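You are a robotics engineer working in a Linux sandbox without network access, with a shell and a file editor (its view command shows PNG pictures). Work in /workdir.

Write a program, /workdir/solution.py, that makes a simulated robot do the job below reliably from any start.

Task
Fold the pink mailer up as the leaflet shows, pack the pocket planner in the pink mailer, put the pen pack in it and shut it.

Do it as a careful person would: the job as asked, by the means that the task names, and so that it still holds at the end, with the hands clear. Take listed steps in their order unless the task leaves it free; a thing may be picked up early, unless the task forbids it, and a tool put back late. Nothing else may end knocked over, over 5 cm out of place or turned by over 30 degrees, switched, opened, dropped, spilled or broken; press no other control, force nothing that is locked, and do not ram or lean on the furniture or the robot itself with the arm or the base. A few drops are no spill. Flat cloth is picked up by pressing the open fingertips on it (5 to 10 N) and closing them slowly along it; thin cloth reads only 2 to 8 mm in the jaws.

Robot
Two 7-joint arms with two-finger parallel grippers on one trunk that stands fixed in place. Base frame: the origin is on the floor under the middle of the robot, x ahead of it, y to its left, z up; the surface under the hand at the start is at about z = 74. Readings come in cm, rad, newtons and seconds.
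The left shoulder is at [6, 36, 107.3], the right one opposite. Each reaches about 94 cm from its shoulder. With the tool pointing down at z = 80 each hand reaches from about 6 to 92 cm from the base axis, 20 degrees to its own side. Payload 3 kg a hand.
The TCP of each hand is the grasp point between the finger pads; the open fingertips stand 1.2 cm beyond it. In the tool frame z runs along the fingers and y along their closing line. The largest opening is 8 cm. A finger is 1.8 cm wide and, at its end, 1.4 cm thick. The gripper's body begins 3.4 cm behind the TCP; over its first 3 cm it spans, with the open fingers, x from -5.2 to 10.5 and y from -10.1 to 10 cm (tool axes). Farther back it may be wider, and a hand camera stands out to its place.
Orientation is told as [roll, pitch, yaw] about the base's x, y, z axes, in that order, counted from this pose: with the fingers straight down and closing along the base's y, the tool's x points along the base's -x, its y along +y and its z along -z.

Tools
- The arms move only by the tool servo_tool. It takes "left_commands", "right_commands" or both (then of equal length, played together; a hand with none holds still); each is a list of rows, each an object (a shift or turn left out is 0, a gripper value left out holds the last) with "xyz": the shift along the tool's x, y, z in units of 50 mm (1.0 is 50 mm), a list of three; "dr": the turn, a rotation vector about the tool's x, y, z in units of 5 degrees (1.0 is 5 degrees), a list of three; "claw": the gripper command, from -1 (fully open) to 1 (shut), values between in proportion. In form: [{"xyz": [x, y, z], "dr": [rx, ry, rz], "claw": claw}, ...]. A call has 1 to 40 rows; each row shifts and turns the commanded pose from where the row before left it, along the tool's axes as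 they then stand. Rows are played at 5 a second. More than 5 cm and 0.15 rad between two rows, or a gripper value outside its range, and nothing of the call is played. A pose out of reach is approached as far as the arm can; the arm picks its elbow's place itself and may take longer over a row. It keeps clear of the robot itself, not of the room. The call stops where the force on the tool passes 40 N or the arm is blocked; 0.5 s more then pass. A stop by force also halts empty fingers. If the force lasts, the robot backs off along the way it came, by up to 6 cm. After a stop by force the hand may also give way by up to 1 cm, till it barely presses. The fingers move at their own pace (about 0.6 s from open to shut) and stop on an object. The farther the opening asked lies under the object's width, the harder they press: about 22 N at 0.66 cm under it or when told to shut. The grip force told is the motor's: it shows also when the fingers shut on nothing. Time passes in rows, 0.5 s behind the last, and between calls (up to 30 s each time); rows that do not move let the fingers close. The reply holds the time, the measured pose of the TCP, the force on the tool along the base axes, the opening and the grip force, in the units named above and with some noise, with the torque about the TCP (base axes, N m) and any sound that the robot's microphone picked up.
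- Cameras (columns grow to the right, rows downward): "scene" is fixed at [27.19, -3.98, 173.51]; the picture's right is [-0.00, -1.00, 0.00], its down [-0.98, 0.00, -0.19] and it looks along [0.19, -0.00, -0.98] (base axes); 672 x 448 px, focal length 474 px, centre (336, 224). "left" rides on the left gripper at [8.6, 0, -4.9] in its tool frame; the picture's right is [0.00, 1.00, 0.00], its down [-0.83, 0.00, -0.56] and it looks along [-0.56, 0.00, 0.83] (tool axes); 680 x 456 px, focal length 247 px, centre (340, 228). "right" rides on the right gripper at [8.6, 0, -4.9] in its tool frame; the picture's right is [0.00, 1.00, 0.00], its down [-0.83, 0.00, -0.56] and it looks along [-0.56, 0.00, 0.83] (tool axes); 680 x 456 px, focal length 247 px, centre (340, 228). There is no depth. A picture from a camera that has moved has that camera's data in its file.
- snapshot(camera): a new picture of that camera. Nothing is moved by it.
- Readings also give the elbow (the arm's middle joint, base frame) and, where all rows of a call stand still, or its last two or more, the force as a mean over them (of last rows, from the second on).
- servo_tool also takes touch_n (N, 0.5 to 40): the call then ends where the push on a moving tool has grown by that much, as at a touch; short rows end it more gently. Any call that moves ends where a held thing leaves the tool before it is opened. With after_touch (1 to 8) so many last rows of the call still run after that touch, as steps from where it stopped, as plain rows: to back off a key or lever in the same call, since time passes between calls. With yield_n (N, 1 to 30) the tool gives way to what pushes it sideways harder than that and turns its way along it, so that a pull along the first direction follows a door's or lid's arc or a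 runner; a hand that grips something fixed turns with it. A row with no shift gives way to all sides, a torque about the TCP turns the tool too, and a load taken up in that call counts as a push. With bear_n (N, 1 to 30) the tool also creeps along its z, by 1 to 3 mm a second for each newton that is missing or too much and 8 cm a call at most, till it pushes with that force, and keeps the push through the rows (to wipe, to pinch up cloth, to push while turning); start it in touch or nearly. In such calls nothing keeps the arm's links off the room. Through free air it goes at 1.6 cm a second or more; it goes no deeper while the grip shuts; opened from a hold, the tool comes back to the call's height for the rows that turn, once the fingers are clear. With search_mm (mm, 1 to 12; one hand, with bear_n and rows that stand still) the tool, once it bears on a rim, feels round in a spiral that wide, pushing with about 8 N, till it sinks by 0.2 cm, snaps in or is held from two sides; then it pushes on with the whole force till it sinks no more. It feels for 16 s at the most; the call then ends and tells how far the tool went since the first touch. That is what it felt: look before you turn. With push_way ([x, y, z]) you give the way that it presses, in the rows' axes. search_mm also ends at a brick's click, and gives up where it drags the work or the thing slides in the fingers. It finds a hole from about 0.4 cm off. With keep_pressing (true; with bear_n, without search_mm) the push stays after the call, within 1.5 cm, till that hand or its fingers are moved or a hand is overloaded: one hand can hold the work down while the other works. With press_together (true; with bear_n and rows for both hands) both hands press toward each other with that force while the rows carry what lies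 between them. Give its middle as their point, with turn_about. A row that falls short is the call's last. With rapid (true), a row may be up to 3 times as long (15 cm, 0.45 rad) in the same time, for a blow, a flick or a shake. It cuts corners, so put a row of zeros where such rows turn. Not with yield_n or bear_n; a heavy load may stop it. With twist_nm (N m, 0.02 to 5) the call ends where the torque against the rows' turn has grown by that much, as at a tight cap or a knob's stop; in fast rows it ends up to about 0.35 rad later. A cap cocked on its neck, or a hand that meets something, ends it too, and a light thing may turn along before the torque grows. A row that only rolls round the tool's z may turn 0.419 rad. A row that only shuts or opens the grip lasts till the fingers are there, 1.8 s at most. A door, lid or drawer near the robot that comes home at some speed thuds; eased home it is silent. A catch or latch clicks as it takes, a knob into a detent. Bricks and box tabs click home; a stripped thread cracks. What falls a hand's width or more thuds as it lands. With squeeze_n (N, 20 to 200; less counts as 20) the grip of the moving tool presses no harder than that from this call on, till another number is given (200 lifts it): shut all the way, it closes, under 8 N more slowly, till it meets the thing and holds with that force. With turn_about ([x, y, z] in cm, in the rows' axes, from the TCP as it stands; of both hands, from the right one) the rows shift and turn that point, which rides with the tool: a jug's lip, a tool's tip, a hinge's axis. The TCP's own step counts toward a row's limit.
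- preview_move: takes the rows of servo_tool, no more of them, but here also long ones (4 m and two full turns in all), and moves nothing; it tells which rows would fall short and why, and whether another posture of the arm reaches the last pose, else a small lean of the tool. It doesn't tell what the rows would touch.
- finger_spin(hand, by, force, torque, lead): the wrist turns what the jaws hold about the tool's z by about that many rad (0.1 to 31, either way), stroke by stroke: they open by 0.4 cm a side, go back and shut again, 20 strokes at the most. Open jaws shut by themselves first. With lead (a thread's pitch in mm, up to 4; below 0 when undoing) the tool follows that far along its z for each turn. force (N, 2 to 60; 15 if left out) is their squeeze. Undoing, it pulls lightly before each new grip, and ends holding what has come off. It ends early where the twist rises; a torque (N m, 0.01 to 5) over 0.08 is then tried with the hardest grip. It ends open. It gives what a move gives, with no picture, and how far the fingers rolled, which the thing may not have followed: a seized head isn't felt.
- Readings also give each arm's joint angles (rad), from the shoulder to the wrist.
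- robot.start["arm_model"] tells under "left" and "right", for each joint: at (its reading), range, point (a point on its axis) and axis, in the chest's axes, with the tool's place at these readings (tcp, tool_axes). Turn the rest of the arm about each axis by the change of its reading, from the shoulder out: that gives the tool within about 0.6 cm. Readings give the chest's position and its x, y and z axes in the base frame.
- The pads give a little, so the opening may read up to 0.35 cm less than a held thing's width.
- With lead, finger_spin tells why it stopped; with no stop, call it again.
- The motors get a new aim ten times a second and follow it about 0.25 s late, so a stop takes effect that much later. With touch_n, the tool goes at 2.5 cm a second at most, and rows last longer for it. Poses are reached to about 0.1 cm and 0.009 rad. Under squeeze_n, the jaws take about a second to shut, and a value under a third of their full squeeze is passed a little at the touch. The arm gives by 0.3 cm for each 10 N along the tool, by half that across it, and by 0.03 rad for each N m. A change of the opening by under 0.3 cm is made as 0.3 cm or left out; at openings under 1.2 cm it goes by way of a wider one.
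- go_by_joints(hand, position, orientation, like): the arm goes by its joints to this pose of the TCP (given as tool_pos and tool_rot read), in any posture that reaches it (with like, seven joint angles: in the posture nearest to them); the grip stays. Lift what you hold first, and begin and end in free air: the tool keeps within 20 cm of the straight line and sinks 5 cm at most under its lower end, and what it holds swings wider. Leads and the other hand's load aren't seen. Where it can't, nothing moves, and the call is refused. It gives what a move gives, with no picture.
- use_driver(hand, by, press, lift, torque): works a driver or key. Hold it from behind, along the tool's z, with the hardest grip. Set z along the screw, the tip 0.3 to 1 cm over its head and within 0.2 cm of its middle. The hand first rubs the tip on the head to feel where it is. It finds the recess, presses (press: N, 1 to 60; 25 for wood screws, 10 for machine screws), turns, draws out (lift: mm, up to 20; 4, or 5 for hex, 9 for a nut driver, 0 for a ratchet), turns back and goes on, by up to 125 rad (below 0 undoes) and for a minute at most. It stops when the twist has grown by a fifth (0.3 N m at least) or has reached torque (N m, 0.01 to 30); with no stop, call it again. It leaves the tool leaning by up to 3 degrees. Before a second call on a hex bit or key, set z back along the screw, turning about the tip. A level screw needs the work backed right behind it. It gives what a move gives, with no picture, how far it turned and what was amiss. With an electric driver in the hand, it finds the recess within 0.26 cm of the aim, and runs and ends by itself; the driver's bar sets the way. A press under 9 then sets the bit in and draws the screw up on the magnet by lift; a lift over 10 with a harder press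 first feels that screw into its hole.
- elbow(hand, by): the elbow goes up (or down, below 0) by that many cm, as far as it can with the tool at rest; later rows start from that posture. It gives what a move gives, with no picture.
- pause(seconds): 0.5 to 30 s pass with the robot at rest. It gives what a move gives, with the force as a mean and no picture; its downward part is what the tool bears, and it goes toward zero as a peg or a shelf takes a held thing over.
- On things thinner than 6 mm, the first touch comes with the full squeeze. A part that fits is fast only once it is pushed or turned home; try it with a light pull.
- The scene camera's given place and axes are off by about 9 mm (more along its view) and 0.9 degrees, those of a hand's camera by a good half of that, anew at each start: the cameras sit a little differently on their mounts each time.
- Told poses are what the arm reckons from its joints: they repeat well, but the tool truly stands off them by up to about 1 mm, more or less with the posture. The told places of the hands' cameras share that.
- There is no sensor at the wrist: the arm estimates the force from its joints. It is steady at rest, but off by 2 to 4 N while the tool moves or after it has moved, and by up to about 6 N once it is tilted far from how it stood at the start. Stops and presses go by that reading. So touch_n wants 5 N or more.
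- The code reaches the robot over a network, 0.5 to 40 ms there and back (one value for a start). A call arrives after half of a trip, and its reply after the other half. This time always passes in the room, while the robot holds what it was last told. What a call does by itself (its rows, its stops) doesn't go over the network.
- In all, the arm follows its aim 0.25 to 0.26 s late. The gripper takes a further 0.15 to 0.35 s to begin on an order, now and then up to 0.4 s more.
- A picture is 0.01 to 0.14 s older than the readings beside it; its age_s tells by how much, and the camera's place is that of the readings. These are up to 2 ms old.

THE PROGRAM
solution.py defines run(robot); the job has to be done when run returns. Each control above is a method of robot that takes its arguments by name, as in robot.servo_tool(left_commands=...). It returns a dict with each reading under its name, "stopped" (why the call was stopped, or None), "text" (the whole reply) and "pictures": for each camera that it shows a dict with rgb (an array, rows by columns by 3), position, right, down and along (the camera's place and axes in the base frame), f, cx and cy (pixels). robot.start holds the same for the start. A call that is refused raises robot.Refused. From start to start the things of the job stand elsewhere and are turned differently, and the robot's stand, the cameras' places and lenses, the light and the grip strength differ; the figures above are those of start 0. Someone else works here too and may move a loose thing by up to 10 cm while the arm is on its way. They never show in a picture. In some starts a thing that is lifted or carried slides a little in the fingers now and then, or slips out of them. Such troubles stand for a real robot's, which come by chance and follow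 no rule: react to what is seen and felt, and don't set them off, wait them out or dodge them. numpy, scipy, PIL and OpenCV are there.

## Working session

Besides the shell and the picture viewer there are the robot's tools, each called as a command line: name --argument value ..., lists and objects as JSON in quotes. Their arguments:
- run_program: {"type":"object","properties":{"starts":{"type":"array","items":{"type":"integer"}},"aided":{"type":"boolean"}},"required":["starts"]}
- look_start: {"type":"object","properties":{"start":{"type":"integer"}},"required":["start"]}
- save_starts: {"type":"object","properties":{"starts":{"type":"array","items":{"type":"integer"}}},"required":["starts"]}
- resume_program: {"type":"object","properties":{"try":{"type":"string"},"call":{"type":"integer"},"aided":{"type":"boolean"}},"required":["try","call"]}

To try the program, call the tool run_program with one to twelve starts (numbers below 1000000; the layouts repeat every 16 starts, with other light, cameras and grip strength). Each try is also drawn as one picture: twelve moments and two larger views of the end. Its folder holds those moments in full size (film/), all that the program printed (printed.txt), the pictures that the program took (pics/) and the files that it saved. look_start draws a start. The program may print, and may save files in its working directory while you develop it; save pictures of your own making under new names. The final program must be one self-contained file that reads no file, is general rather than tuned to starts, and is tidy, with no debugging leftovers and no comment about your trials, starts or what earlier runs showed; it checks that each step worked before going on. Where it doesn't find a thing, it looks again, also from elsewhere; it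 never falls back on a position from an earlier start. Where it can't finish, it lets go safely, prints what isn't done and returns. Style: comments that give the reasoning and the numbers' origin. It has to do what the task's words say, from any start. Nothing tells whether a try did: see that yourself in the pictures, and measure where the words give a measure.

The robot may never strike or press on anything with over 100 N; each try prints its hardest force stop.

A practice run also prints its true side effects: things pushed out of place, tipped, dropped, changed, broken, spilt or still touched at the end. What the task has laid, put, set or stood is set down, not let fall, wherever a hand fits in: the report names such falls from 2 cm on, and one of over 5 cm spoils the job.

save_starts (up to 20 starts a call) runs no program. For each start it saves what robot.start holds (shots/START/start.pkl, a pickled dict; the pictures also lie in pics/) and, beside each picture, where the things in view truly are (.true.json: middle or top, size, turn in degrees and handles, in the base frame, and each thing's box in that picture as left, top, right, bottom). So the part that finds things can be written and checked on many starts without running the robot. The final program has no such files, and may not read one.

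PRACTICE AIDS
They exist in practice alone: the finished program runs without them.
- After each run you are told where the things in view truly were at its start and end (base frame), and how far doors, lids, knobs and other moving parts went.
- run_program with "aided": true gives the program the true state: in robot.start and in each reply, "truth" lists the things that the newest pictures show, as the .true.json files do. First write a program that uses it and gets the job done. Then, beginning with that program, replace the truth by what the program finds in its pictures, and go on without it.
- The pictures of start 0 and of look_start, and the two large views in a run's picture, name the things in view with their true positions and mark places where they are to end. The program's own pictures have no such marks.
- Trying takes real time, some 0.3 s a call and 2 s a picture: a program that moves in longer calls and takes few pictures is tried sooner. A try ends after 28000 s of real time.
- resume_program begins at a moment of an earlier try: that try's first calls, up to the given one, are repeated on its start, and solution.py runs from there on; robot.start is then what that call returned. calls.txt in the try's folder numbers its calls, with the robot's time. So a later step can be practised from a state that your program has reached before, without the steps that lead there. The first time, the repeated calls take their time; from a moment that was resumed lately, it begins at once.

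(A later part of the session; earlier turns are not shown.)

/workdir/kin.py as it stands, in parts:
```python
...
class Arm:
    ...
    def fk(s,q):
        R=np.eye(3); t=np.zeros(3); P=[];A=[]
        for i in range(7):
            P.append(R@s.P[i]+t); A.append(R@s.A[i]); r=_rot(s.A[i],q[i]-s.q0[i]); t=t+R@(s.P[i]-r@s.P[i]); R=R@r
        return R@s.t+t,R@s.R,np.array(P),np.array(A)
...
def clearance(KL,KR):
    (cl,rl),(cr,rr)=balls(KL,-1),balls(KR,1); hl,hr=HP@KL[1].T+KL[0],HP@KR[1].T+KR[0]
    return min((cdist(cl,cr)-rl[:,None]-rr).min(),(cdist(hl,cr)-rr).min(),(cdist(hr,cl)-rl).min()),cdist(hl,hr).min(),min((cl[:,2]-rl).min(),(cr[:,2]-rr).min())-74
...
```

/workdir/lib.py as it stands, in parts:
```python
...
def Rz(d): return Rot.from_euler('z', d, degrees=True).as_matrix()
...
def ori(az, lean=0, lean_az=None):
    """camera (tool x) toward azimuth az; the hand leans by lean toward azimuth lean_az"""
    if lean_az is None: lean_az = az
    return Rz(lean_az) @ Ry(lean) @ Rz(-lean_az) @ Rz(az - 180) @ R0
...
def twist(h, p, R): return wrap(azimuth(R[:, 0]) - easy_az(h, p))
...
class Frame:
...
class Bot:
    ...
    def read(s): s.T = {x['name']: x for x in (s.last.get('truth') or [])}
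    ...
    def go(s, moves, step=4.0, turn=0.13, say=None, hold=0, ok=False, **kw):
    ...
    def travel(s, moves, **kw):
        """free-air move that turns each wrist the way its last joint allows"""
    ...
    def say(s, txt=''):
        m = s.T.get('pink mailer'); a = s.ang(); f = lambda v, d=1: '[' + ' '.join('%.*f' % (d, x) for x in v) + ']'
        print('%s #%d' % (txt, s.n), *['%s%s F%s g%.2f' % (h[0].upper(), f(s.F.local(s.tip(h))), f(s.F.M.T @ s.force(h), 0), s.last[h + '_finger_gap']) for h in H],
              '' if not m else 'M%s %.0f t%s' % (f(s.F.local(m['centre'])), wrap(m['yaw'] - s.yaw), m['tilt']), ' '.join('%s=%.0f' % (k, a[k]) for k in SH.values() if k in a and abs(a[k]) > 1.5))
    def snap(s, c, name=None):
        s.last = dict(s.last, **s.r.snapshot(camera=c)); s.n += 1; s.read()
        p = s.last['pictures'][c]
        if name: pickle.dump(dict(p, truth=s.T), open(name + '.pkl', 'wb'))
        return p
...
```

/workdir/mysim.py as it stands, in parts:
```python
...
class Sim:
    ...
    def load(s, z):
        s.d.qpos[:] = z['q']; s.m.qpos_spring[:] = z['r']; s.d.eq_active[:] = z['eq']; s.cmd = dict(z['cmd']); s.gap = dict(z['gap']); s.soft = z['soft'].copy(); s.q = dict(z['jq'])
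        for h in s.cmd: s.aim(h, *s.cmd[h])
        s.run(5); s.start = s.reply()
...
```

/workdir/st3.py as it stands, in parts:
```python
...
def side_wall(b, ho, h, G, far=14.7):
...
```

```bash
cd /workdir; cat mysim.py; cat t6.py; cat last.sh; cat e17.py e19.py; ls runs | tail -5; ls runs/044*; cat kin.py | head -120
```

```text
"""Own rough stand-in (floating hands, hinged blank) for planning; calibrated from practice runs."""
import numpy as np, mujoco, cv2
from scipy.spatial.transform import Rotation as Rot
from scipy.spatial import ConvexHull
import kin
R0 = np.diag([-1., 1., -1.]); T = .29
def mir(p): return [(-x, y) for x, y in p]
def sym(p): return p + mir(p)[::-1]
ear = lambda s: [(8.48, s*5.65), (13.02, s*5.65), (13.42, s*6.05), (13.42, s*9.37), (11.02, s*10.8), (8.48, s*10.97)]
PAN = {'floor': (None, (0, 0), None, sym([(8.82, -5.4), (8.82, 5.4)]), 0),
  'front wall': ('floor', (0, -5.4), (-1, 0), sym([(8.48, -5.4), (8.48, -11.15)]), 17),
  'back wall': ('floor', (0, 5.4), (1, 0), sym([(8.48, 5.4), (8.48, 11.3)]), 17),
  'lid': ('back wall', (0, 11.3), (1, 0), sym([(7.67, 11.3), (7.67, 21.78)]), 15.3),
  'tuck flap': ('lid', (0, 21.78), (1, 0), sym([(7.25, 21.78), (7.25, 24.9), (7, 26), (6.2, 26.8), (5.1, 27.08)]), 14.5)}
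for s, n in ((1, 'right'), (-1, 'left')):
    m = (lambda p: p) if s > 0 else mir
    PAN[n + ' front ear'] = ('front wall', (s*8.48, -8.4), (0, -s), m(ear(-1)), 5.4)
    PAN[n + ' back ear'] = ('back wall', (s*8.48, 8.4), (0, -s), m(ear(1)), 5.4)
    PAN[n + ' outer wall'] = ('floor', (s*8.82, 0), (0, -s), m([(8.82, -5.49), (14.72, -5.49), (14.72, 5.49), (8.82, 5.49)]), 10.8)
    PAN[n + ' wall top'] = (n + ' outer wall', (s*14.72, 0), (0, -s), m([(14.72, -5.03), (15.39, -5.03), (15.39, 5.03), (14.72, 5.03)]), 10)
    PAN[n + ' inner wall'] = (n + ' wall top', (s*15.39, 0), (0, -s), m([(15.39, -5.03), (21.07, -4.77), (21.07, 4.77), (15.39, 5.03)]), 10)
    PAN[n + ' lid wing'] = ('lid', (s*7.67, 16.4), (0, -s), m([(7.67, 11.6), (8.8, 11.87), (9.7, 12.41), (10.6, 13.32), (12.68, 15.95), (12.68, 19.4), (7.67, 21.13)]), 9.6)
def box(x0, x1, y0, y1, h0, h1): return [(x, y, 1.23 - h) for x in (x0, x1) for y in (y0, y1) for h in (h0, h1)]
def cyl(r, h0, h1): return [(r*np.cos(a), r*np.sin(a), 1.23 - h) for a in np.arange(12)*np.pi/6 for h in (h0, h1)]
cube = (np.array([(x, y, z) for x in (-1.4, 1.4) for y in (-1.4, 1.4) for z in (-1.4, 1.4)]) @ Rot.from_euler('y', -34, degrees=True).as_matrix().T + (9.4, 0, -6.1)).tolist()
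HAND = {'body': box(-1.9, 1.9, -9.3, 9.3, 4.6, 4.7) + box(-2.1, 2.1, -10.2, 10.2, 5.6, 11) + box(-3.15, 3.15, -3, 3, 12.5, 13.8), 'box': box(-5.2, -2, -1.8, 1.8, 5.7, 9.4), 'cam': cube,
        'rod': box(8, 8.8, -.5, .5, 7.8, 8.6) + box(2.5, 3.3, -.5, .5, 10.8, 11.6), 'wrist': cyl(4.6, 13.8, 30)}
FING = {'tip': box(-.9, .9, 0, 1.4, 0, 1.9), 'mid': box(-.9, .9, .3, 1.4, 1.6, 1.9) + box(-1.05, 1.05, 1.2, 2.65, 3.15, 5)}
def s_(v): return ' '.join('%.6f' % x for x in np.ravel(v))
class Refused(Exception): pass
class Sim:
    Refused = Refused
    def __init__(s, c=(54, 8), yaw=0, ang={}, mu=.35, muf=1., k=.2, items=None, latch=True, hands={}):
        s.mesh = {}; assets = []; s.k = k; s.latch = latch
        def geom(name, v, extra):
            v = np.array(v, float); s.mesh[name] = v
            assets.append(f'<mesh name="{name}" vertex="{s_(v/100)}"/>')
            return f'<geom name="{name}" type="mesh" mesh="{name}" {extra}/>'
        def body(n):
            par, pv, ax, poly, L = PAN[n]
            v = [(x - pv[0], y - pv[1], z) for x, y in poly for z in (-T/2, T/2)]
            if par is None: x = f'<body name="{n}" gravcomp=".9" pos="{c[0]/100} {c[1]/100} {.74 + T/200}" euler="0 0 {yaw}"><freejoint name="floor"/>'
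            else:
                pp = PAN[par][1]; kk = k*L/17
                lim = '-30 100' if 'top' in n or 'inner' in n else '-150 178'
                x = f'<body name="{n}" gravcomp=".9" pos="{(pv[0]-pp[0])/100} {(pv[1]-pp[1])/100} 0"><joint name="{n}" axis="{ax[0]} {ax[1]} 0" stiffness="{kk}" damping="{kk*.08}" armature="1e-4" range="{lim}"/>'
            return x + geom(n, v, f'density="1700" friction="{mu}"') + ''.join(body(q) for q in PAN if PAN[q][0] == n) + '</body>'
        x = body('floor'); act = ''
        for h in ('left', 'right'):
            x += f'<body name="{h}" gravcomp="1"><inertial pos="0 0 0" mass="2" diaginertia=".02 .02 .02"/>' + ''.join(f'<joint name="{h}{i}" type="slide" axis="{s_(np.eye(3)[i])}" stiffness="{(4500,4500,2600)[i]}" damping="250"/>' for i in range(3))
            x += f'<joint name="{h}b" type="ball" stiffness="33" damping="2"/>' + ''.join(geom(f'{h}:{n}', v, 'friction=".5"') for n, v in HAND.items())
            for sg in (1, -1):
                x += f'<body name="{h}f{sg}" gravcomp="1"><inertial pos="0 0 0" mass=".1" diaginertia="1e-4 1e-4 1e-4"/><joint name="{h}f{sg}" type="slide" axis="0 {sg} 0" range="0 .04" damping="150" armature=".5"/>'
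                x += ''.join(geom(f'{h}:{n}{sg}', np.array(v)*(1, sg, 1), f'friction="{muf} .01" condim="4"') for n, v in FING.items()) + '</body>'
                act += f'<position name="{h}f{sg}" joint="{h}f{sg}" kp="6600" forcerange="-22 22"/>'
            x += '</body>'
        s.items = items or {}
        for n, (p, sz, yw, ms) in s.items.items():
            x += f'<body name="{n}" pos="{s_(np.array(p)/100)}" euler="0 0 {yw}"><freejoint name="{n}"/>' + geom(n, [(a*sz[0]/2, b*sz[1]/2, d*sz[2]/2) for a in (-1, 1) for b in (-1, 1) for d in (-1, 1)], f'mass="{ms}" friction="{mu}"') + '</body>'
        eq = ''.join(f'<joint joint1="{h}f1" joint2="{h}f-1" solref=".005 1"/>' for h in ('left', 'right'))
        eq += ''.join(f'<connect name="{n}" body1="{n} inner wall" body2="floor" anchor="{sg*.059} 0 0" active="false" solref=".01 1"/>' for sg, n in ((1, 'right'), (-1, 'left')))
        ex = ''.join(f'<exclude body1="{h}f1" body2="{h}f-1"/>' for h in ('left', 'right')) + ''.join(f'<exclude body1="{n} inner wall" body2="{n} outer wall"/>' for n in ('left', 'right'))
        xml = f'''<mujoco><option timestep=".002" integrator="implicitfast" cone="elliptic" impratio="10" noslip_iterations="3"><flag multiccd="enable"/></option><default><geom solref=".005 1" solimp=".97 .995 .001"/></default><asset>{"".join(assets)}</asset>
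        <worldbody><geom name="table" type="plane" size="2 2 .1" pos="0 0 .74" friction="{mu}"/>{x}</worldbody><actuator>{act}</actuator><equality>{eq}</equality><contact>{ex}</contact></mujoco>'''
        s.m = m = mujoco.MjModel.from_xml_string(xml); s.d = d = mujoco.MjData(m)
        for sg, n in ((1, 'right'), (-1, 'left')): m.eq_data[m.equality(n).id, 3:6] = (sg*.0815, 0, 0)
        s.J = [n for n in PAN if n != 'floor']; s.qa = np.array([m.joint(n).qposadr[0] for n in s.J]); s.soft = np.ones(len(s.J))
        for n, a in ang.items():
            a, r = a if isinstance(a, tuple) else (a, a)
            i = m.joint(n).qposadr[0]; d.qpos[i] = np.radians(a); m.qpos_spring[i] = np.radians(r)
        s.cmd = {'left': (np.array([55., 30, 105]), R0), 'right': (np.array([55., -25, 105]), R0)}; s.gap = {'left': 8., 'right': 8.}
        s.log = []; s.touch = {}; s.fmax = 0; s.arm = {h: kin.Arm(h) for h in s.cmd}; s.q = {h: s.arm[h].q0 for h in s.cmd}; s.warn = {}
        for h in s.cmd: s.place(h, *s.cmd[h], 8)
        for h, (p, R, g) in hands.items(): s.place(h, p, R, g); s.gap[h] = 0 if g < .5 else g; s.aim(h, p, R); s.q[h] = kin.reach(s.arm[h], h, p, R)
        s.run(20); s.start = s.reply()
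    def place(s, h, p, R, gap):
        s.cmd[h] = (p, R); s.gap[h] = gap; s.aim(h, p, R); i = s.m.joint(h + '0').qposadr[0]
        s.d.qpos[i:i+7] = s.m.qpos_spring[i:i+7]; s.d.qpos[i+7:i+9] = gap/200; mujoco.mj_forward(s.m, s.d)
    def aim(s, h, p, R):
        i = s.m.joint(h + '0').qposadr[0]; s.m.qpos_spring[i:i+3] = p/100; s.m.qpos_spring[i+3:i+7] = Rot.from_matrix(R).as_quat(scalar_first=True)
        for sg in (1, -1): s.d.actuator(f'{h}f{sg}').ctrl = (s.gap[h] - (.7 if s.gap[h] < .05 else 0))/200
    def run(s, n):
        m, d = s.m, s.d
        for _ in range(n):
            mujoco.mj_step(m, d, 10)
            q = np.degrees(d.qpos[s.qa]); r = np.degrees(m.qpos_spring[s.qa]); e = np.maximum(15, 8 + .43*abs(q))
            s.soft += np.where(abs(q - r) > .97*e*s.soft, (.82 - s.soft)*.02/5, 0); e *= s.soft
            m.qpos_spring[s.qa] = np.radians(np.clip(r, q - e, q + e))
            if s.latch:
                for sg, nm in ((1, 'right'), (-1, 'left')):
                    b = d.body(nm + ' inner wall'); f = d.body('floor')
                    p = f.xmat.reshape(3, 3).T @ (b.xpos + b.xmat.reshape(3, 3) @ (sg*.059, 0, 0) - f.xpos)*100
                    if abs(p[0] - sg*8.15) < .25 and abs(p[2]) < .3 and not d.eq_active[m.equality(nm).id]: d.eq_active[m.equality(nm).id] = 1; print('CLICK', nm)
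            if round(d.time/.02) % 5 == 0:
                f6 = np.zeros(6)
                for i in range(d.ncon):
                    g = sorted(m.geom(x).name for x in d.contact[i].geom)
                    if ':' in g[0] + g[1] and 'tip' not in g[0] + g[1] or (':' in g[0] and ':' in g[1]):
                        mujoco.mj_contactForce(m, d, i, f6); k = g[0] + '|' + g[1]; s.touch[k] = max(s.touch.get(k, 0), round(float(f6[0]), 1))
    def ghost(s):
        K = {}
        def worst(k, v): s.warn[k] = min(s.warn.get(k, 99), round(float(v), 1))
        for h in s.cmd:
            s.q[h], e = s.arm[h].ik(*s.cmd[h], s.q[h]); K[h] = s.arm[h].fk(s.q[h])
            if e > .003: worst(h + ' unreached', -e*30)
            m = np.minimum(s.q[h] - s.arm[h].lim[:, 0], s.arm[h].lim[:, 1] - s.q[h])
            if m.min() < .1: worst('%s j%d' % (h, m.argmin() + 1), m.min())
        a, hh, t = kin.clearance(K['left'], K['right'])
        if a < 2.5: worst('arms', a)
        if hh < 2: worst('hands', hh)
        if t < 2: worst('arm-table', t)
    def force(s, h):
        i = s.m.joint(h + '0').qposadr[0]; j = s.m.joint(h + '0').dofadr[0]
        return (s.d.qpos[i:i+3] - s.m.qpos_spring[i:i+3])*(4500, 4500, 2600) + 250*s.d.qvel[j:j+3]
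    def pose(s, h): b = s.d.body(h); return b.xpos*100, b.xmat.reshape(3, 3).copy()
    def reply(s, stopped=None):
        d = s.d; r = {'stopped': stopped, 'text': '', 'time_s': d.time, 'pictures': {}}
        for h in s.cmd:
            p, R = s.pose(h)
            r.update({h + '_tool_pos': list(p), h + '_tool_rot': list(Rot.from_matrix(R @ R0).as_euler('xyz')), h + '_wrist_force': list(s.force(h)), h + '_mean force': list(s.force(h)), h + '_finger_gap': float(d.joint(h + 'f1').qpos[0] + d.joint(h + 'f-1').qpos[0])*100, h + '_grip_force': abs(float(d.actuator(h + 'f1').force[0]))})
        t = [{'name': 'pink mailer ' + n, 'now': float(np.degrees(d.qpos[a]))} for n, a in zip(s.J, s.qa)]
        for n in ['floor'] + list(s.items):
            p, R = s.pose(n); t.append({'name': 'pink mailer' if n == 'floor' else n, 'centre': list(p), 'yaw': float(np.degrees(np.arctan2(R[1, 0], R[0, 0]))), 'tilt': round(float(np.degrees(np.arccos(min(1, R[2, 2])))))})
        r['truth'] = t
        if s.touch: r['text'] = 'touch ' + str(s.touch).replace(':', ' ').replace("'", ''); s.touch = {}
        if s.warn: r['text'] += ' WARN ' + str(s.warn).replace(':', '').replace("'", ''); s.warn = {}
        s.log.append(d.qpos.copy())
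        return r
    def servo_tool(s, left_commands=None, right_commands=None, touch_n=None, **kw):
        C = {h: c for h, c in (('left', left_commands), ('right', right_commands)) if c}; f0 = {h: s.force(h) for h in C}
        for i in range(len(next(iter(C.values())))):
            st = {h: s.cmd[h] for h in C}
            n = 10 if touch_n is None else max(10, int(max(np.linalg.norm(C[h][i].get('xyz', [0]))*5 for h in C)/2.5*50))
            for j in range(1, n + 1):
                for h in C:
                    row = C[h][i]; p, R = st[h]
                    if 'claw' in row: s.gap[h] = (1 - row['claw'])*4
                    s.cmd[h] = (p + R @ np.array(row.get('xyz', [0, 0, 0]))*5*j/n, R @ Rot.from_rotvec(np.radians(row.get('dr', [0, 0, 0]))*5*j/n).as_matrix()); s.aim(h, *s.cmd[h])
                s.run(1)
                for h in s.cmd:
                    f = np.linalg.norm(s.force(h))
                    if f > 40 or (touch_n and h in C and np.linalg.norm(s.force(h) - f0[h]) > touch_n):
                        for g in (C if f <= 40 else [h]): s.cmd[g] = s.pose(g); s.aim(g, *s.cmd[g])
                        s.run(25); return s.reply('%s force in row %d (%s)' % ('limit' if f > 40 else 'touch', i + 1, h))
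            s.ghost()
        s.run(25); return s.reply()
    def pause(s, seconds): s.run(int(seconds*50)); return s.reply()
    def snapshot(s, camera): return {'pictures': {camera: {}}, 'truth': s.reply()['truth']}
    def save(s): return dict(q=s.d.qpos.copy(), r=s.m.qpos_spring.copy(), eq=s.d.eq_active.copy(), cmd=dict(s.cmd), gap=dict(s.gap), soft=s.soft.copy(), jq=dict(s.q))
    def load(s, z):
        s.d.qpos[:] = z['q']; s.m.qpos_spring[:] = z['r']; s.d.eq_active[:] = z['eq']; s.cmd = dict(z['cmd']); s.gap = dict(z['gap']); s.soft = z['soft'].copy(); s.q = dict(z['jq'])
        for h in s.cmd: s.aim(h, *s.cmd[h])
        s.run(5); s.start = s.reply()
    def draw(s, q=None, az=-60, el=25, sc=9, size=(400, 300), look=(0, 2, 8), frame=None):
        d = mujoco.MjData(s.m); d.qpos[:] = s.d.qpos if q is None else q; mujoco.mj_kinematics(s.m, d)
        f = d.body('floor'); F = f.xmat.reshape(3, 3); Y = Rot.from_euler('z', np.arctan2(F[1, 0], F[0, 0])).as_matrix(); o = f.xpos*100*(1, 1, 0) + (0, 0, 74) + Y @ look
        a, e = np.radians([az, el]); w = Y @ (np.cos(a)*np.cos(e), np.sin(a)*np.cos(e), np.sin(e)); u = Y @ (-np.sin(a), np.cos(a), 0); M = np.array([u, -np.cross(w, u), w])
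        im = np.full((size[1], size[0], 3), 235, np.uint8); zb = np.full(size[::-1], -1e9); X, Yy = np.meshgrid(np.arange(size[0]), np.arange(size[1]))
        for n, v in s.mesh.items():
            b = d.body(s.m.geom(n).bodyid[0]); P = (v @ b.xmat.reshape(3, 3).T + b.xpos*100 - o) @ M.T*sc + (size[0]/2, size[1]/2, 0)
            col = np.array((230, 170, 120) if n.startswith('left:') else (130, 210, 130) if n.startswith('right:') else (60, 200, 220) if n in s.items else (170 + 5*(len(n) % 7), 120 + 9*(len(n) % 7), 245))*(.55 if 'tip' in n else 1)
            hull = ConvexHull(P)
            for tri, eq in zip(hull.simplices, hull.equations):
                if eq[2] < .02: continue
                mk = np.zeros(zb.shape, np.uint8); cv2.fillConvexPoly(mk, np.round(P[tri, :2]*8).astype(np.int32), 1, shift=3); ii = np.nonzero(mk)
                z = np.clip(-(eq[0]*X[ii] + eq[1]*Yy[ii] + eq[3])/eq[2], P[tri, 2].min(), P[tri, 2].max()); k = z > zb[ii]; ii = (ii[0][k], ii[1][k]); zb[ii] = z[k]
                im[ii] = col*(.5 + .5*abs(eq[:3] @ (.4, -.5, .77)))
        ed = (abs(np.diff(zb, axis=0, prepend=zb[:1])) > 8) | (abs(np.diff(zb, axis=1, prepend=zb[:, :1])) > 8); im[ed] = im[ed]//2
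        return im
    def sheet(s, idx, name='v/a.png', views=((-60, 25),), cols=4, **kw):
        ims = [cv2.putText(s.draw(s.log[i], az, el, **kw), str(i), (5, 15), 0, .5, (0, 0, 0)) for i in idx for az, el in views]
        ims += [ims[0]*0]*(-len(ims) % cols)
        cv2.imwrite(name, np.vstack([np.hstack(ims[i:i+cols]) for i in range(0, len(ims), cols)]))
import mysim
exec(open('solution.py').read())
S=mysim.Sim(c=(53.5,22.2),yaw=175,ang={'front wall':69}); run(S)
#!/bin/bash
cd /workdir; d=$(ls -d runs/* | sort -V | tail -1); echo $d; cat $d/printed.txt
def main(b):
    F = b.overview()
    for i in range(4):
        cage(b, F, b.yaw, (56, 18), wrap(178 - b.yaw), (54, 18)); F = b.overview(V(54,18,0)); print(F.o, b.yaw)
        if abs(wrap(b.yaw - 178)) < 6: break
    front_wall(b, F); F = b.frame()
    b.travel({'right':[F((0,25,15),ori(90))],'left':[F((0,-10,15),ori(0))]}); b.snap('left'); F = b.frame()
    back_wall(b, F)
    b.snap('left'); b.say('end')
def main(b):
    F = b.F = Frame((55, 15, 74), Rz(90)); b.yaw = 90; G = F; h = 'left'
    b.say()
    for x, z, g in ((8, 2.9, 3), (8.3, 2.9, 2), (8.4, 3, 1.3), (8.48, 3.1, 0), (8.48, 3.3, 0), (8.48, 2.7, 0), (8.48, 2.4, 0), (8.48, 2.4, 3), (8.48, 10, 3)):
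        b.go({h: [G((x, 0, z), ori(-90), g)]}, hold=3, say='')
    b.snap(h)
040_start1
041_start1
042_start1
043_start1
044_start1
calls.txt
film
film.png
pics
printed.txt
solution.py
import numpy as np, pickle
from scipy.spatial.transform import Rotation as Rot
_M = pickle.load(open('/workdir/shots/1/start.pkl','rb'))['arm_model']
def _rot(a,t):
    K=np.array([[0,-a[2],a[1]],[a[2],0,-a[0]],[-a[1],a[0],0]]); return np.eye(3)+np.sin(t)*K+(1-np.cos(t))*K@K
class Arm:
    def __init__(s,h):
        m=_M[h]; s.q0=np.array(m['at']); s.lim=np.array(m["range"]); s.lim[3,0]=.55; s.P=np.array(m['point'])+(0,0,107.3); s.A=np.array(m['axis']); s.A/=np.linalg.norm(s.A,axis=1)[:,None]
        s.t=np.array(m['tcp'])+(0,0,107.3); s.R=np.array(m['tool_axes']).T; u,_,v=np.linalg.svd(s.R); s.R=u@v
    def fk(s,q):
        R=np.eye(3); t=np.zeros(3); P=[];A=[]
        for i in range(7):
            P.append(R@s.P[i]+t); A.append(R@s.A[i]); r=_rot(s.A[i],q[i]-s.q0[i]); t=t+R@(s.P[i]-r@s.P[i]); R=R@r
        return R@s.t+t,R@s.R,np.array(P),np.array(A)
    def ik(s,p,R,q=None,n=60):
        q=(s.q0 if q is None else q).copy()
        for _ in range(n):
            t,Rc,P,A=s.fk(q); e=np.r_[(p-t)/30,Rot.from_matrix(R@Rc.T).as_rotvec()]
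            if np.abs(e).max()<2e-4: break
            J=np.vstack([np.cross(A,t-P).T/30,A.T]); free=np.ones(7)
            for k in range(3):
                Jf=J*free; dq=Jf.T@np.linalg.solve(Jf@Jf.T+1e-4*np.eye(6),e); bad=((q>=s.lim[:,1]-1e-6)&(dq>0))|((q<=s.lim[:,0]+1e-6)&(dq<0))
                if not bad.any(): break
                free[bad]=0
            q=np.clip(q+dq*min(1,.25/max(1e-9,np.abs(dq).max())),*s.lim.T)
        return q,np.abs(e).max()
from scipy.spatial.distance import cdist
def balls(K,side):
    p,R,P,A=K; z=R[:,2]; a=p-20.7*z; u=(P[3]-P[5])/39.3; n=A[5]*side
    T=[(p-(h-1.23)*z,4.4) for h in (17,19,22,25,27)]+[((a+P[5])/2,4.4),(P[5],4.8)]
    T+=[(P[5]+n*k,4.6) for k in (4,8.4)]+[(P[5]+n*9.5+u*k,3.3) for k in (5,10)]+[(P[5]+n*7+u*15,3.5)]+[(P[5]+u*k,5.5) for k in (21,26,32,39)]
    return np.array([t[0] for t in T]),np.array([t[1] for t in T])
def _grid(x,y,h): return [(a,b,1.23-c) for a in x for b in y for c in h]
HP=np.array(_grid((-2,2),np.linspace(-10,10,11),(5,8,11))+_grid((-5.2,),(-1.8,1.8),(5.7,7.5,9.4))+_grid((8,10.8),(-1.4,1.4),(5.9,8.7))+_grid((4,6),(0,),(9,11))+_grid((-1,1),(-3,0,3),(0,2.5))+_grid((-3.2,3.2),(-3.2,3.2),(13,)))
def clearance(KL,KR):
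    (cl,rl),(cr,rr)=balls(KL,-1),balls(KR,1); hl,hr=HP@KL[1].T+KL[0],HP@KR[1].T+KR[0]
    return min((cdist(cl,cr)-rl[:,None]-rr).min(),(cdist(hl,cr)-rr).min(),(cdist(hr,cl)-rl).min()),cdist(hl,hr).min(),min((cl[:,2]-rl).min(),(cr[:,2]-rr).min())-74
R0 = np.diag([-1., 1., -1.])
class Ghost:
    """kinematics only"""
    def __init__(s,c=(52,22),yaw=180,ang={}):
        s.arm={h:Arm(h) for h in ('left','right')}; s.q={h:a.q0 for h,a in s.arm.items()}; s.cmd={h:a.fk(a.q0)[:2] for h,a in s.arm.items()}
        s.truth=[{'name':'pink mailer','centre':[*c,74.1],'yaw':yaw,'tilt':0}]+[{'name':'pink mailer '+k,'now':v} for k,v in ang.items()]; s.w={}; s.start=s.reply()
    def reply(s):
        r={'stopped':None,'text':'','truth':s.truth,'pictures':{'left':0,'right':0}}
        for h,(p,R) in s.cmd.items(): r.update({h+'_tool_pos':list(p),h+'_tool_rot':list(Rot.from_matrix(R@R0).as_euler('xyz')),h+'_wrist_force':[0,0,0],h+'_finger_gap':.3,h+'_grip_force':20})
        return r
    def worst(s,k,v): s.w[k]=min(s.w.get(k,99),round(float(v),1))
    def servo_tool(s,left_commands=None,right_commands=None,**kw):
        C={h:c for h,c in (('left',left_commands),('right',right_commands)) if c}; n=len(next(iter(C.values())))
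        for i in range(n):
            for h in C:
                p,R=s.cmd[h]; row=C[h][i]; s.cmd[h]=(p+R@np.array(row.get('xyz',[0,0,0]))*5,R@Rot.from_rotvec(np.radians(row.get('dr',[0,0,0]))*5).as_matrix())
            if i%2 and i<n-1: continue
            K={}
            for h in s.cmd:
                s.q[h],e=s.arm[h].ik(*s.cmd[h],s.q[h],20); K[h]=s.arm[h].fk(s.q[h])
                if e>.003: s.worst(h[0]+'!',-e*30)
                m=np.minimum(s.q[h]-s.arm[h].lim[:,0],s.arm[h].lim[:,1]-s.q[h])
                if m.min()<.25: s.worst(h[0]+str(m.argmin()+1),m.min())
            a,hh,t=clearance(K['left'],K['right']); s.worst('a',a); s.worst('h',hh)
            if t<3: s.worst('t',t)
        return s.reply()
    def pause(s,seconds): return s.reply()
    def snapshot(s,camera): return s.reply()
    def take(s): w,s.w=s.w,{}; return ' '.join('%s%s'%(k,':%g'%v) for k,v in w.items())

def reach(A,h,p,R):
    import lib
    q=A.q0; p0,Ra=A.fk(q)[:2]; a0,a1=(lib.easy_az(h,p_)+lib.twist(h,p_,R_) for p_,R_ in ((p0,Ra),(p,R))); Ra,Rb=lib.Rz(-a0)@Ra,lib.Rz(-a1)@R; rv=Rot.from_matrix(Ra.T@Rb).as_rotvec()
    for t in np.linspace(0,1,8)[1:]: q,e=A.ik(p0+(p-p0)*t,lib.Rz(a0+(a1-a0)*t)@Ra@Rot.from_rotvec(rv*t).as_matrix(),q)
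    return q
```

View /workdir/start0/pics/000_scene.png

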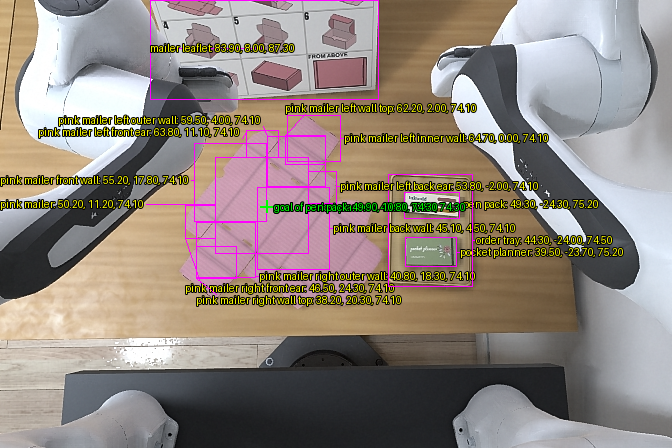

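```bash
cd /workdir; python3 -c "
import json,glob
t=json.load(open(glob.glob('shots/1/pics/*scene.true.json')[0]))
for x in (t if isinstance(t,list) else t.get('things',t)):
    print(x)
" | cut -c1-420 | head -30; grep -l "B=1[3-9][0-9]" runs/*/printed.txt; grep -h "B=1[3-9][0-9]" runs/*/printed.txt | cut -c1-200| tail -30; cat runs/044*/printed.txt | cut -c1-220
```

```text
{'name': 'pink mailer', 'centre': [54.0, 7.7, 74.1], 'size': [17.6, 10.8, 0.3], 'yaw': 6.0, 'tilt': 0, 'foot_top_z': [74.0, 74.3], 'box': [264, 236, 372, 306]}
{'name': 'pocket planner', 'centre': [54.4, -24.8, 75.2], 'size': [10.0, 5.6, 1.7], 'yaw': -108.0, 'tilt': 0, 'foot_top_z': [74.4, 76.1], 'box': [380, 170, 428, 201]}
{'name': 'pink mailer inside', 'top': [54.0, 8.1, 74.3], 'size': [13.2, 8.1], 'yaw': 6.0}
{'name': 'pen pack', 'centre': [63.6, -28.1, 75.2], 'size': [11.0, 4.2, 1.7], 'yaw': -113.0, 'tilt': 0, 'foot_top_z': [74.4, 76.1], 'box': [356, 153, 402, 178]}
{'name': 'pink mailer back wall', 'centre': [53.1, 16.1, 74.1], 'moves': 'turns', 'axis': [0.99, 0.11, 0.0], 'pivot': [53.4, 13.1, 74.1], 'now': -0.0, 'shut_open': [90.0, 0.0], 'box': [246, 269, 343, 329]}
{'name': 'pink mailer lid', 'centre': [52.2, 24.2, 74.1], 'moves': 'turns', 'axis': [0.99, 0.11, 0.0], 'pivot': [52.8, 19.0, 74.1], 'now': -0.0, 'shut_open': [90.0, 0.0], 'box': [210, 290, 321, 374]}
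{'name': 'pink mailer left back ear', 'centre': [42.3, 14.7, 74.1], 'handles': [[40.6, 14.1, 74.1]], 'moves': 'turns', 'axis': [-0.11, 0.99, 0.0], 'pivot': [44.7, 15.2, 74.1], 'now': 0.0, 'shut_open': [90.0, 0.0], 'box': [326, 306, 366, 334]}
{'name': 'pink mailer right back ear', 'centre': [63.9, 17.1, 74.1], 'handles': [[65.8, 16.9, 74.1]], 'moves': 'turns', 'axis': [0.11, -0.99, 0.0], 'pivot': [61.5, 17.1, 74.1], 'now': 0.0, 'shut_open': [90.0, 0.0], 'box': [232, 261, 265, 288]}
{'name': 'pink mailer left lid wing', 'centre': [42.4, 23.2, 74.1], 'handles': [[40.3, 24.0, 74.1]], 'moves': 'turns', 'axis': [-0.11, 0.99, 0.0], 'pivot': [44.6, 23.2, 74.1], 'now': 0.0, 'shut_open': [90.0, 0.0], 'box': [288, 327, 332, 377]}
{'name': 'pink mailer right lid wing', 'centre': [62.0, 25.3, 74.1], 'handles': [[63.9, 26.6, 74.1]], 'moves': 'turns', 'axis': [0.11, -0.99, 0.0], 'pivot': [59.9, 24.9, 74.1], 'now': 0.0, 'shut_open': [90.0, 0.0], 'box': [198, 289, 248, 328]}
{'name': 'pink mailer left outer wall', 'centre': [42.3, 6.4, 74.1], 'moves': 'turns', 'axis': [-0.11, 0.99, 0.0], 'pivot': [45.3, 6.8, 74.1], 'now': -0.0, 'shut_open': [90.0, 0.0], 'box': [344, 268, 401, 321]}
{'name': 'pink mailer tuck flap', 'centre': [51.3, 32.0, 74.1], 'handles': [[51.1, 33.8, 74.1]], 'moves': 'turns', 'axis': [0.99, 0.11, 0.0], 'pivot': [51.6, 29.4, 74.1], 'now': -0.0, 'shut_open': [90.0, 0.0], 'box': [195, 332, 283, 394]}
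{'name': 'pink mailer right outer wall', 'centre': [65.8, 9.1, 74.1], 'moves': 'turns', 'axis': [0.11, -0.99, 0.0], 'pivot': [62.8, 8.7, 74.1], 'now': -0.0, 'shut_open': [90.0, 0.0], 'box': [240, 226, 296, 268]}
{'name': 'pink mailer left wall top', 'centre': [39.0, 6.1, 74.1], 'moves': 'turns', 'axis': [-0.11, 0.99, 0.0], 'pivot': [39.4, 6.1, 74.1], 'now': 0.0, 'shut_open': [90.0, 0.0], 'box': [375, 281, 402, 320]}
{'name': 'pink mailer front wall', 'centre': [54.9, -0.5, 74.1], 'moves': 'turns', 'axis': [-0.99, -0.11, 0.0], 'pivot': [54.6, 2.4, 74.1], 'now': 0.0, 'shut_open': [90.0, 0.0], 'box': [298, 221, 385, 267]}
{'name': 'pink mailer right wall top', 'centre': [69.0, 9.4, 74.1], 'moves': 'turns', 'axis': [0.11, -0.99, 0.0], 'pivot': [68.7, 9.4, 74.1], 'now': 0.0, 'shut_open': [90.0, 0.0], 'box': [239, 226, 272, 256]}
runs/039_start1/printed.txt
runs/040_start1/printed.txt
runs/044_start1/printed.txt
(135, -5, 0.3) #12 L[-0.0 14.3 9.4] F[-3 1 5] R[0.1 44.9 14.1] F[-0 -0 -2] M[0.0 8.6 4.0] 1 t137 F=-6 B=136
(135, -5, 0.3) #3 L[-0.0 14.4 9.4] F[-1 -1 6] R[0.4 45.1 14.1] F[-1 -0 -1] M[0.0 8.6 4.0] 1 t138 F=-7 B=136 L=2
(135, -5, 0.3) #5 L[0.0 14.4 9.4] F[-1 -1 3] R[0.4 45.1 14.1] F[0 -0 -2] M[0.1 8.7 3.9] 1 t138 F=-7 B=136 L=2
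(135, -5, 0.3) #7 L[0.0 14.4 9.4] F[-1 -1 4] R[0.4 45.1 14.1] F[0 -0 -1] M[0.1 8.7 4.0] 0 t138 F=-7 B=136 L=2
 #8 L[0.0 14.4 9.4] F[-1 -1 4] R[0.4 45.1 14.1] F[0 -0 -1] M[0.0 8.7 4.0] 0 t138 F=-7 B=136 L=2
(135, -5, 0.3) #10 L[0.0 14.3 9.5] F[-2 -0 6] R[0.4 45.1 14.1] F[0 -0 -1] M[0.0 8.6 4.0] 0 t137 F=-6 B=136
(143, -12, 0.3) #11 L[-0.0 15.6 8.6] F[-1 3 13] R[0.4 45.1 14.1] F[0 -0 -1] M[0.1 9.3 3.9] 0 t147 F=-14 B=139 L=8 lb=-2 rb=-2 lO=-2 rO=-2
(150, -18, 0.3) #12 L[0.0 16.2 7.4] F[-2 3 9] R[0.4 45.1 14.1] F[0 0 -1] M[0.1 9.3 4.0] 0 t163 F=-29 B=140 L=23 lb=-4 rb=-4 lO=-2 rO=-2
137 #8 L[5.0 14.9 9.3] F[-2 2 8] g0.27 R[1.2 44.9 14.2] F[-0 0 -1] g6.01 M[0.0 8.8 3.9] -0 t140 F=-6 B=137 L=2 rO=-2
pinch #3 L[5.0 -6.1 2.7] F[1 -0 6] g0.27 R[3.0 25.0 15.0] F[2 0 0] g6.01 M[0.0 -0.1 0.2] -0 t0 F=75
95 #6 L[5.1 5.6 13.5] F[3 -2 12] g0.27 R[0.9 20.8 0.7] F[3 3 21] g6.01 M[0.0 5.7 5.5] -0 t95 F=-20 B=95
free #7 L[5.0 5.7 13.5] F[1 -1 11] g0.27 R[1.2 44.9 14.2] F[0 -1 -1] g6.01 M[0.0 5.8 5.5] -0 t95 F=-20 B=95
137 #8 L[5.0 14.9 9.3] F[-2 2 8] g0.27 R[1.2 44.9 14.2] F[-0 0 -1] g6.01 M[0.0 8.8 3.9] -0 t140 F=-6 B=137 L=2 rO=-2
back #10 L[5.0 -5.3 2.8] F[1 -1 5] g0.27 R[1.1 44.9 14.2] F[-0 -0 -1] g6.01 M[0.0 0.0 0.1] -0 t0 F=89 B=69
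carried #11 L[4.9 -5.4 2.9] F[0 -0 5] g0.27 R[-37.5 7.0 14.2] F[0 -0 -1] g6.01 M[-0.0 0.1 0.1] 0 t0 F=89 B=69
handed #15 L[17.7 -4.9 14.9] F[-1 0 0] g2.48 R[-5.0 -5.5 3.5] F[1 1 -0] g0.27 M[-0.1 -0.0 0.2] 0 t0 F=89 B=70
fork #16 L[12.1 6.4 3.2] F[1 2 -1] g3.97 R[-5.0 -5.5 3.5] F[1 0 0] g0.27 M[-0.1 -0.0 0.2] 0 t0 F=89 B=70
be1 #17 L[7.1 2.6 3.2] F[1 -1 1] g3.99 R[-5.1 -5.4 3.5] F[-3 -0 0] g0.29 M[-0.3 0.2 0.2] 1 t0 F=89 B=83 rb=93
be1 back #18 L[13.7 2.5 9.5] F[-1 -0 -2] g3.97 R[-5.0 -5.5 3.5] F[-0 -1 0] g0.27 M[-0.1 -0.0 0.2] 0 t0 F=89 B=78 rb=46
be2 #20 L[10.2 3.6 2.6] F[0 -0 -1] g7.96 R[-5.0 -5.4 3.5] F[-1 1 -0] g0.27 M[-0.2 0.1 0.2] 0 t0 F=89 B=73 rb=155
be back #22 L[15.8 3.2 9.6] F[-0 0 -0] g7.98 R[-5.0 -5.4 3.5] F[0 0 -0] g0.27 M[-0.1 -0.0 0.2] 0 t0 F=89 B=70 rb=90
fe #24 L[10.1 -3.0 2.6] F[0 -1 0] g7.96 R[-5.0 -5.5 3.5] F[-1 -0 -1] g0.27 M[-0.1 -0.0 0.2] 0 t0 F=89 B=71 rf=160 rb=89
fe back #26 L[15.8 -2.5 9.6] F[0 -2 0] g7.98 R[-5.0 -5.5 3.5] F[0 -0 -1] g0.27 M[-0.1 -0.0 0.2] 0 t0 F=89 B=71 rf=92 rb=89
rolled #28 L[24.4 -0.1 9.3] F[0 -1 -2] g0.00 R[-5.7 -5.4 4.7] F[0 0 -0] g0.27 M[-0.4 -0.0 2.0] 0 t8 F=88 B=71 rf=92 lO=2 lT=3 lI=2
under #29 L[21.0 -0.1 2.1] F[-0 -0 -2] g0.00 R[-5.7 -5.4 4.7] F[-0 1 -0] g0.27 M[-0.4 -0.0 2.0] 0 t8 F=88 B=71 rf=92 rb=89 lO=2 lT=3 lI=2
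raised #30 L[10.4 -0.0 10.5] F[1 2 -1] g0.00 R[-5.2 -5.4 3.4] F[-1 1 0] g0.27 M[-0.3 -0.0 0.1] 0 t0 F=90 B=71 rf=92 rb=89 rO=83 rT=6 rI=5
level #31 L[8.8 -0.0 6.7] F[-0 -1 2] g7.10 R[-5.2 -5.4 3.4] F[-1 1 2] g0.27 M[-0.3 0.1 0.1] 0 t0 F=89 B=71 rf=92 rb=100 rO=90 rT=68 rI=18
30 #32 L[7.6 -0.1 4.5] F[-1 -2 2] g6.34 R[-5.2 -5.4 3.4] F[-1 1 2] g0.27 M[-0.3 0.1 0.1] 0 t0 F=89 B=71 rf=93 rb=97 rO=90 rT=50 rI=73
60 #33 L[7.7 -0.0 3.6] F[-6 3 11] g3.70 R[-5.0 -5.4 3.4] F[3 -0 0] g0.27 M[-0.1 0.1 0.1] 0 t0 F=89 B=71 rf=92 rb=89 rO=89 rT=45 rI=99
near #34 L[7.8 -0.1 3.4] F[-13 0 8] g2.48 R[-4.9 -5.3 3.4] F[6 -0 1] g0.29 M[0.1 0.1 0.1] -1 t0 F=89 B=71 rf=92 rb=89 rO=89 rT=39 rI=111
pinch #35 L[8.0 -0.0 3.5] F[-11 0 7] g2.46 R[-4.8 -5.2 3.4] F[8 -0 1] g0.29 M[0.3 0.2 0.1] -1 t0 F=89 B=72 rf=92 rb=89 rO=90 rT=38 rI=112
dict_keys(['stopped', 'text', 'time_s', 'left_tool_pos', 'left_tool_rot', 'left_wrist_force', 'left_mean force', 'left_torque', 'left_finger_gap', 'left_grip_force', 'left_joint angles', 'left_elbow', 'right_tool_pos', '
right_joint angles: [-1.89, -1.005, 2.417, 1.614, 1.408, 0.86, -1.763]
right_elbow: [20.61, -9.18, 119.0]
left joints allow a turn about the tool's z of: [1.571, -5.061]
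chest position: [-0.03, -0.0, 107.28]
chest axes: [[1.0, 0.0, 0.0002], [0.0, 1.0, 0.0001], [-0.0002, -0.0001, 1.0]]
open #36 L[7.5 -0.0 3.6] F[-4 -0 2] g3.07 R[-5.1 -5.4 3.4] F[3 1 1] g0.29 M[-0.1 0.1 0.1] -1 t0 F=89 B=72 rf=92 rb=89 rO=89 rT=38 rI=106
up #37 L[8.4 -0.0 10.1] F[0 -0 -0] g2.98 R[-5.2 -5.4 3.4] F[1 1 2] g0.27 M[-0.3 -0.0 0.1] 0 t0 F=89 rf=92 rb=86 rO=50 rT=34 rI=62
end #38 L[8.4 -0.0 10.1] F[0 -0 -0] g2.98 R[-5.2 -5.4 3.4] F[1 1 2] g0.27 M[-0.3 -0.0 0.1] 0 t0 F=89 rf=92 rb=86 rO=50 rT=34 rI=62
```

```bash
cd /workdir; cat >> st3.py <<'E'
def nudge(b, h, G, y=2.5):
    R = ori(90)
    b.travel({h: [G((14, 3, 24), R, 0), G((2, 15.5, 24), R), G((2, 15.5, 18.5), R)]})
    b.go({h: [G((2, y, 18.5), R)]}, step=1.5, say='nudged')
    b.go({h: [G((2, 12, 18.5), R)]}, step=.6, say='eased')
    b.go({h: [G((2, 12, 25), R), G((16, 5, 24), R)]})
E
sed -i 's/; print(b.last.keys(), b.last\[.text.\]\[-300:\])//' st3.py
cat > e20.py <<'E'
def main(b):
    F = b.F = Frame((55, 15, 74), Rz(90)); b.yaw = 90; G = F; h = 'left'
    nudge(b, h, G)
    b.travel({h: [G((24, 0, 16), ori(-90, 35, 0))]}, say='t')
    side_wall(b, 'right', 'left', G)
    b.snap('left'); b.say('end')
E
cat lib.py st1.py st2.py st3.py e20.py > solution.py
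cat > t7.py <<'E'
import kin,lib
exec(open('solution.py').read())
F=Frame((55,15,74),Rz(90))
for az in (90,-90,0,180):
    print(az,[round(twist('left',*F(p,ori(az))[:2])) for p in ((14,3,24),(2,15.5,24),(2,2,18))])
E
python3 t7.py; sed -n 60,66p runs/044*/calls.txt | cut -c1-150
```

```text
90 [61, 88, 79]
-90 [-119, -92, -101]
0 [-29, -2, -11]
180 [151, 178, 169]
60 164.6 s servo_tool
61 170.1 s servo_tool
62 174.6 s pause
63 178.3 s servo_tool
64 178.4 s snapshot
65 180.7 s servo_tool
66 183.4 s servo_tool
```

```bash
cd /workdir; sed -i 's/    R = ori(90)$/    R = ori(-90)/' st3.py; cat lib.py st1.py st2.py st3.py e20.py > solution.py; tail -12 solution.py
```

```text
def nudge(b, h, G, y=2.5):
    R = ori(-90)
    b.travel({h: [G((14, 3, 24), R, 0), G((2, 15.5, 24), R), G((2, 15.5, 18.5), R)]})
    b.go({h: [G((2, y, 18.5), R)]}, step=1.5, say='nudged')
    b.go({h: [G((2, 12, 18.5), R)]}, step=.6, say='eased')
    b.go({h: [G((2, 12, 25), R), G((16, 5, 24), R)]})
def main(b):
    F = b.F = Frame((55, 15, 74), Rz(90)); b.yaw = 90; G = F; h = 'left'
    nudge(b, h, G)
    b.travel({h: [G((24, 0, 16), ori(-90, 35, 0))]}, say='t')
    side_wall(b, 'right', 'left', G)
    b.snap('left'); b.say('end')
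```

resume_program --try "044_start1" --call 64 --aided true

```text
start 1: the program ran to its end; ended at 181 s after 1 calls; force stops 0; side effects: order box front is still touched; picture: runs/045_start1/film.png
truly, at the start (base frame, cm): pink mailer middle [54.0, 7.7, 74.1], turned 6.0 degrees; pocket planner middle [54.4, -24.8, 75.2], turned -108.0 degrees; pink mailer inside top [54.0, 8.1, 74.3], turned 6.0 degrees; pen pack middle [63.6, -28.1, 75.2], turned -113.0 degrees; pink mailer back wall middle [53.1, 16.1, 74.1], turned to -0.0 degrees (shut 90.0, open 0.0); pink mailer lid middle [52.2, 24.2, 74.1], turned to -0.0 degrees (shut 90.0, open 0.0); pink mailer left back ear middle [42.3, 14.7, 74.1], turned to 0.0 degrees (shut 90.0, open 0.0); pink mailer right back ear middle [63.9, 17.1, 74.1], turned to 0.0 degrees (shut 90.0, open 0.0); pink mailer left lid wing middle [42.4, 23.2, 74.1], turned to 0.0 degrees (shut 90.0, open 0.0); pink mailer right lid wing middle [62.0, 25.3, 74.1], turned to 0.0 degrees (shut 90.0, open 0.0); pink mailer left outer wall middle [42.3, 6.4, 74.1], turned to -0.0 degrees (shut 90.0, open 0.0); pink mailer tuck flap middle [51.3, 32.0, 74.1], turned to -0.0 degrees (shut 90.0, open 0.0); pink mailer right outer wall middle [65.8, 9.1, 74.1], turned to -0.0 degrees (shut 90.0, open 0.0); pink mailer left wall top middle [39.0, 6.1, 74.1], turned to 0.0 degrees (shut 90.0, open 0.0); pink mailer front wall middle [54.9, -0.5, 74.1], turned to 0.0 degrees (shut 90.0, open 0.0); pink mailer right wall top middle [69.0, 9.4, 74.1], turned to 0.0 degrees (shut 90.0, open 0.0)
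truly, at the end (base frame, cm): pink mailer middle [55.0, 14.9, 74.2], turned 90.0 degrees; pink mailer inside top [54.6, 14.9, 74.3], turned 90.0 degrees; pink mailer left front ear middle [60.4, 4.0, 77.1], turned to 0.1 degrees (shut 90.0, open 0.0); pink mailer front wall middle [60.4, 14.9, 77.2], turned to 88.9 degrees (shut 90.0, open 0.0); pink mailer left outer wall middle [55.0, 3.1, 74.2], turned to 0.3 degrees (shut 90.0, open 0.0); pink mailer left back ear middle [48.7, 4.0, 76.8], turned to 0.1 degrees (shut 90.0, open 0.0); pink mailer back wall middle [48.6, 14.9, 76.9], turned to 71.1 degrees (shut 90.0, open 0.0); pink mailer right front ear middle [58.0, 23.3, 77.1], turned to 92.5 degrees (shut 90.0, open 0.0); pink mailer right lid wing middle [45.7, 24.7, 84.7], turned to -1.4 degrees (shut 90.0, open 0.0); pink mailer lid middle [45.8, 14.9, 84.6], turned to -0.5 degrees (shut 90.0, open 0.0); pink mailer right back ear middle [50.9, 23.4, 77.6], turned to 89.4 degrees (shut 90.0, open 0.0); pink mailer right outer wall middle [55.0, 26.7, 74.2], turned to 0.3 degrees (shut 90.0, open 0.0); pink mailer right wall top middle [55.0, 30.0, 74.2], turned to 0.1 degrees (shut 90.0, open 0.0); pink mailer right inner wall middle [55.0, 33.2, 74.3], turned to -0.0 degrees (shut 90.0, open 0.0); mailer leaflet middle [100.5, 5.9, 87.3], turned -91.0 degrees
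truly, parts that move: pink mailer back wall turns from 90 (shut) to 0 (open) degrees: -0 at the start, -0 to 137.2 on the way, 71.1 at the end; pink mailer lid turns from 90 (shut) to 0 (open) degrees: -0 at the start, -1.4 to 2.3 on the way, -0.5 at the end; pink mailer left back ear turns from 90 (shut) to 0 (open) degrees: 0 at the start, 0 to 0.1 on the way, 0.1 at the end; pink mailer right back ear turns from 90 (shut) to 0 (open) degrees: 0 at the start, -0.5 to 155.4 on the way, 89.4 at the end; pink mailer left lid wing turns from 90 (shut) to 0 (open) degrees: 0 at the start, 0 to 0.6 on the way, 0.5 at the end; pink mailer right lid wing turns from 90 (shut) to 0 (open) degrees: 0 at the start, -1.4 to 0.3 on the way, -1.4 at the end; pink mailer left outer wall turns from 90 (shut) to 0 (open) degrees: -0 at the start, -0 to 0.7 on the way, 0.3 at the end; pink mailer tuck flap turns from 90 (shut) to 0 (open) degrees: -0 at the start, -0 to 1.2 on the way, 1.1 at the end
  NOTE 1 left hand out of reach, approached as far as the arm can: row 9 (row 9: the arm would meet the other arm; short by 1.3 cm and 0.0 rad)
FAIL #1 L[7.8 9.5 24.1] F[1 -0 0] g0.00 R[-5.0 -5.5 3.5] F[-0 -1 -0] g0.27 M[-0.1 -0.0 0.2] 0 t0 F=89 B=71 rf=92
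[[-1.721, 0.592, 2.058, 2.562, -0.63, 0.988, -2.342], [-1.918, -0.988, 2.447, 1.614, 1.382, 0.848, -1.768]]
```

```bash
cd /workdir; python3 -c "
import kin,numpy as np
np.set_printoptions(precision=1,suppress=True)
q=[[-1.721, 0.592, 2.058, 2.562, -0.63, 0.988, -2.342], [-1.918, -0.988, 2.447, 1.614, 1.382, 0.848, -1.768]]
K=[kin.Arm(h).fk(np.array(x)) for h,x in zip(('left','right'),q)]
for k in K: print(k[0]); print(k[2])
print(kin.clearance(*K)); print(kin.Arm('left').lim, kin.Arm('right').lim); print(kin.Arm('left').A, kin.Arm('right').A)
"
```

```text
[45.5 22.7 99.4]
[[  6.   36.  107.3]
 [  6.   36.  107.3]
 [  3.4  53.4 133.5]
 [ 11.1  51.4 135.7]
 [ 39.4  29.1 120.1]
 [ 39.4  29.1 120.1]
 [ 45.5  22.8 109.4]]
[60.4  9.6 78.7]
[[  6.  -36.  107.3]
 [  6.  -36.  107.3]
 [ 15.  -11.2 124.7]
 [ 21.1  -9.7 119.4]
 [ 51.9   2.4  98.2]
 [ 51.9   2.4  98.2]
 [ 60.5   5.4  87.7]]
(np.float64(1.0510454421848632), np.float64(15.975337106377184), np.float64(14.565827746054012))
[[-2.9  2.9]
 [-1.7  1.7]
 [-2.9  2.9]
 [ 0.6  3. ]
 [-2.9  2.9]
 [-0.6  3.1]
 [-3.6  2.1]] [[-2.9  2.9]
 [-1.7  1.7]
 [-2.9  2.9]
 [ 0.6  3. ]
 [-2.9  2.9]
 [-0.6  3.1]
 [-3.6  2.1]]
[[ 0.   0.  -1. ]
 [ 0.3  1.   0. ]
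 [ 0.  -0.  -1. ]
 [ 0.4  0.9  0. ]
 [-0.7  0.3  0.6]
 [ 0.4  0.9  0. ]
 [-0.  -0.   1. ]] [[ 0.   0.   1. ]
 [-0.   1.   0. ]
 [-0.3 -0.   1. ]
 [-0.1  1.  -0. ]
 [ 0.9  0.1 -0.5]
 [-0.1  1.   0. ]
 [-0.   0.  -1. ]]
```

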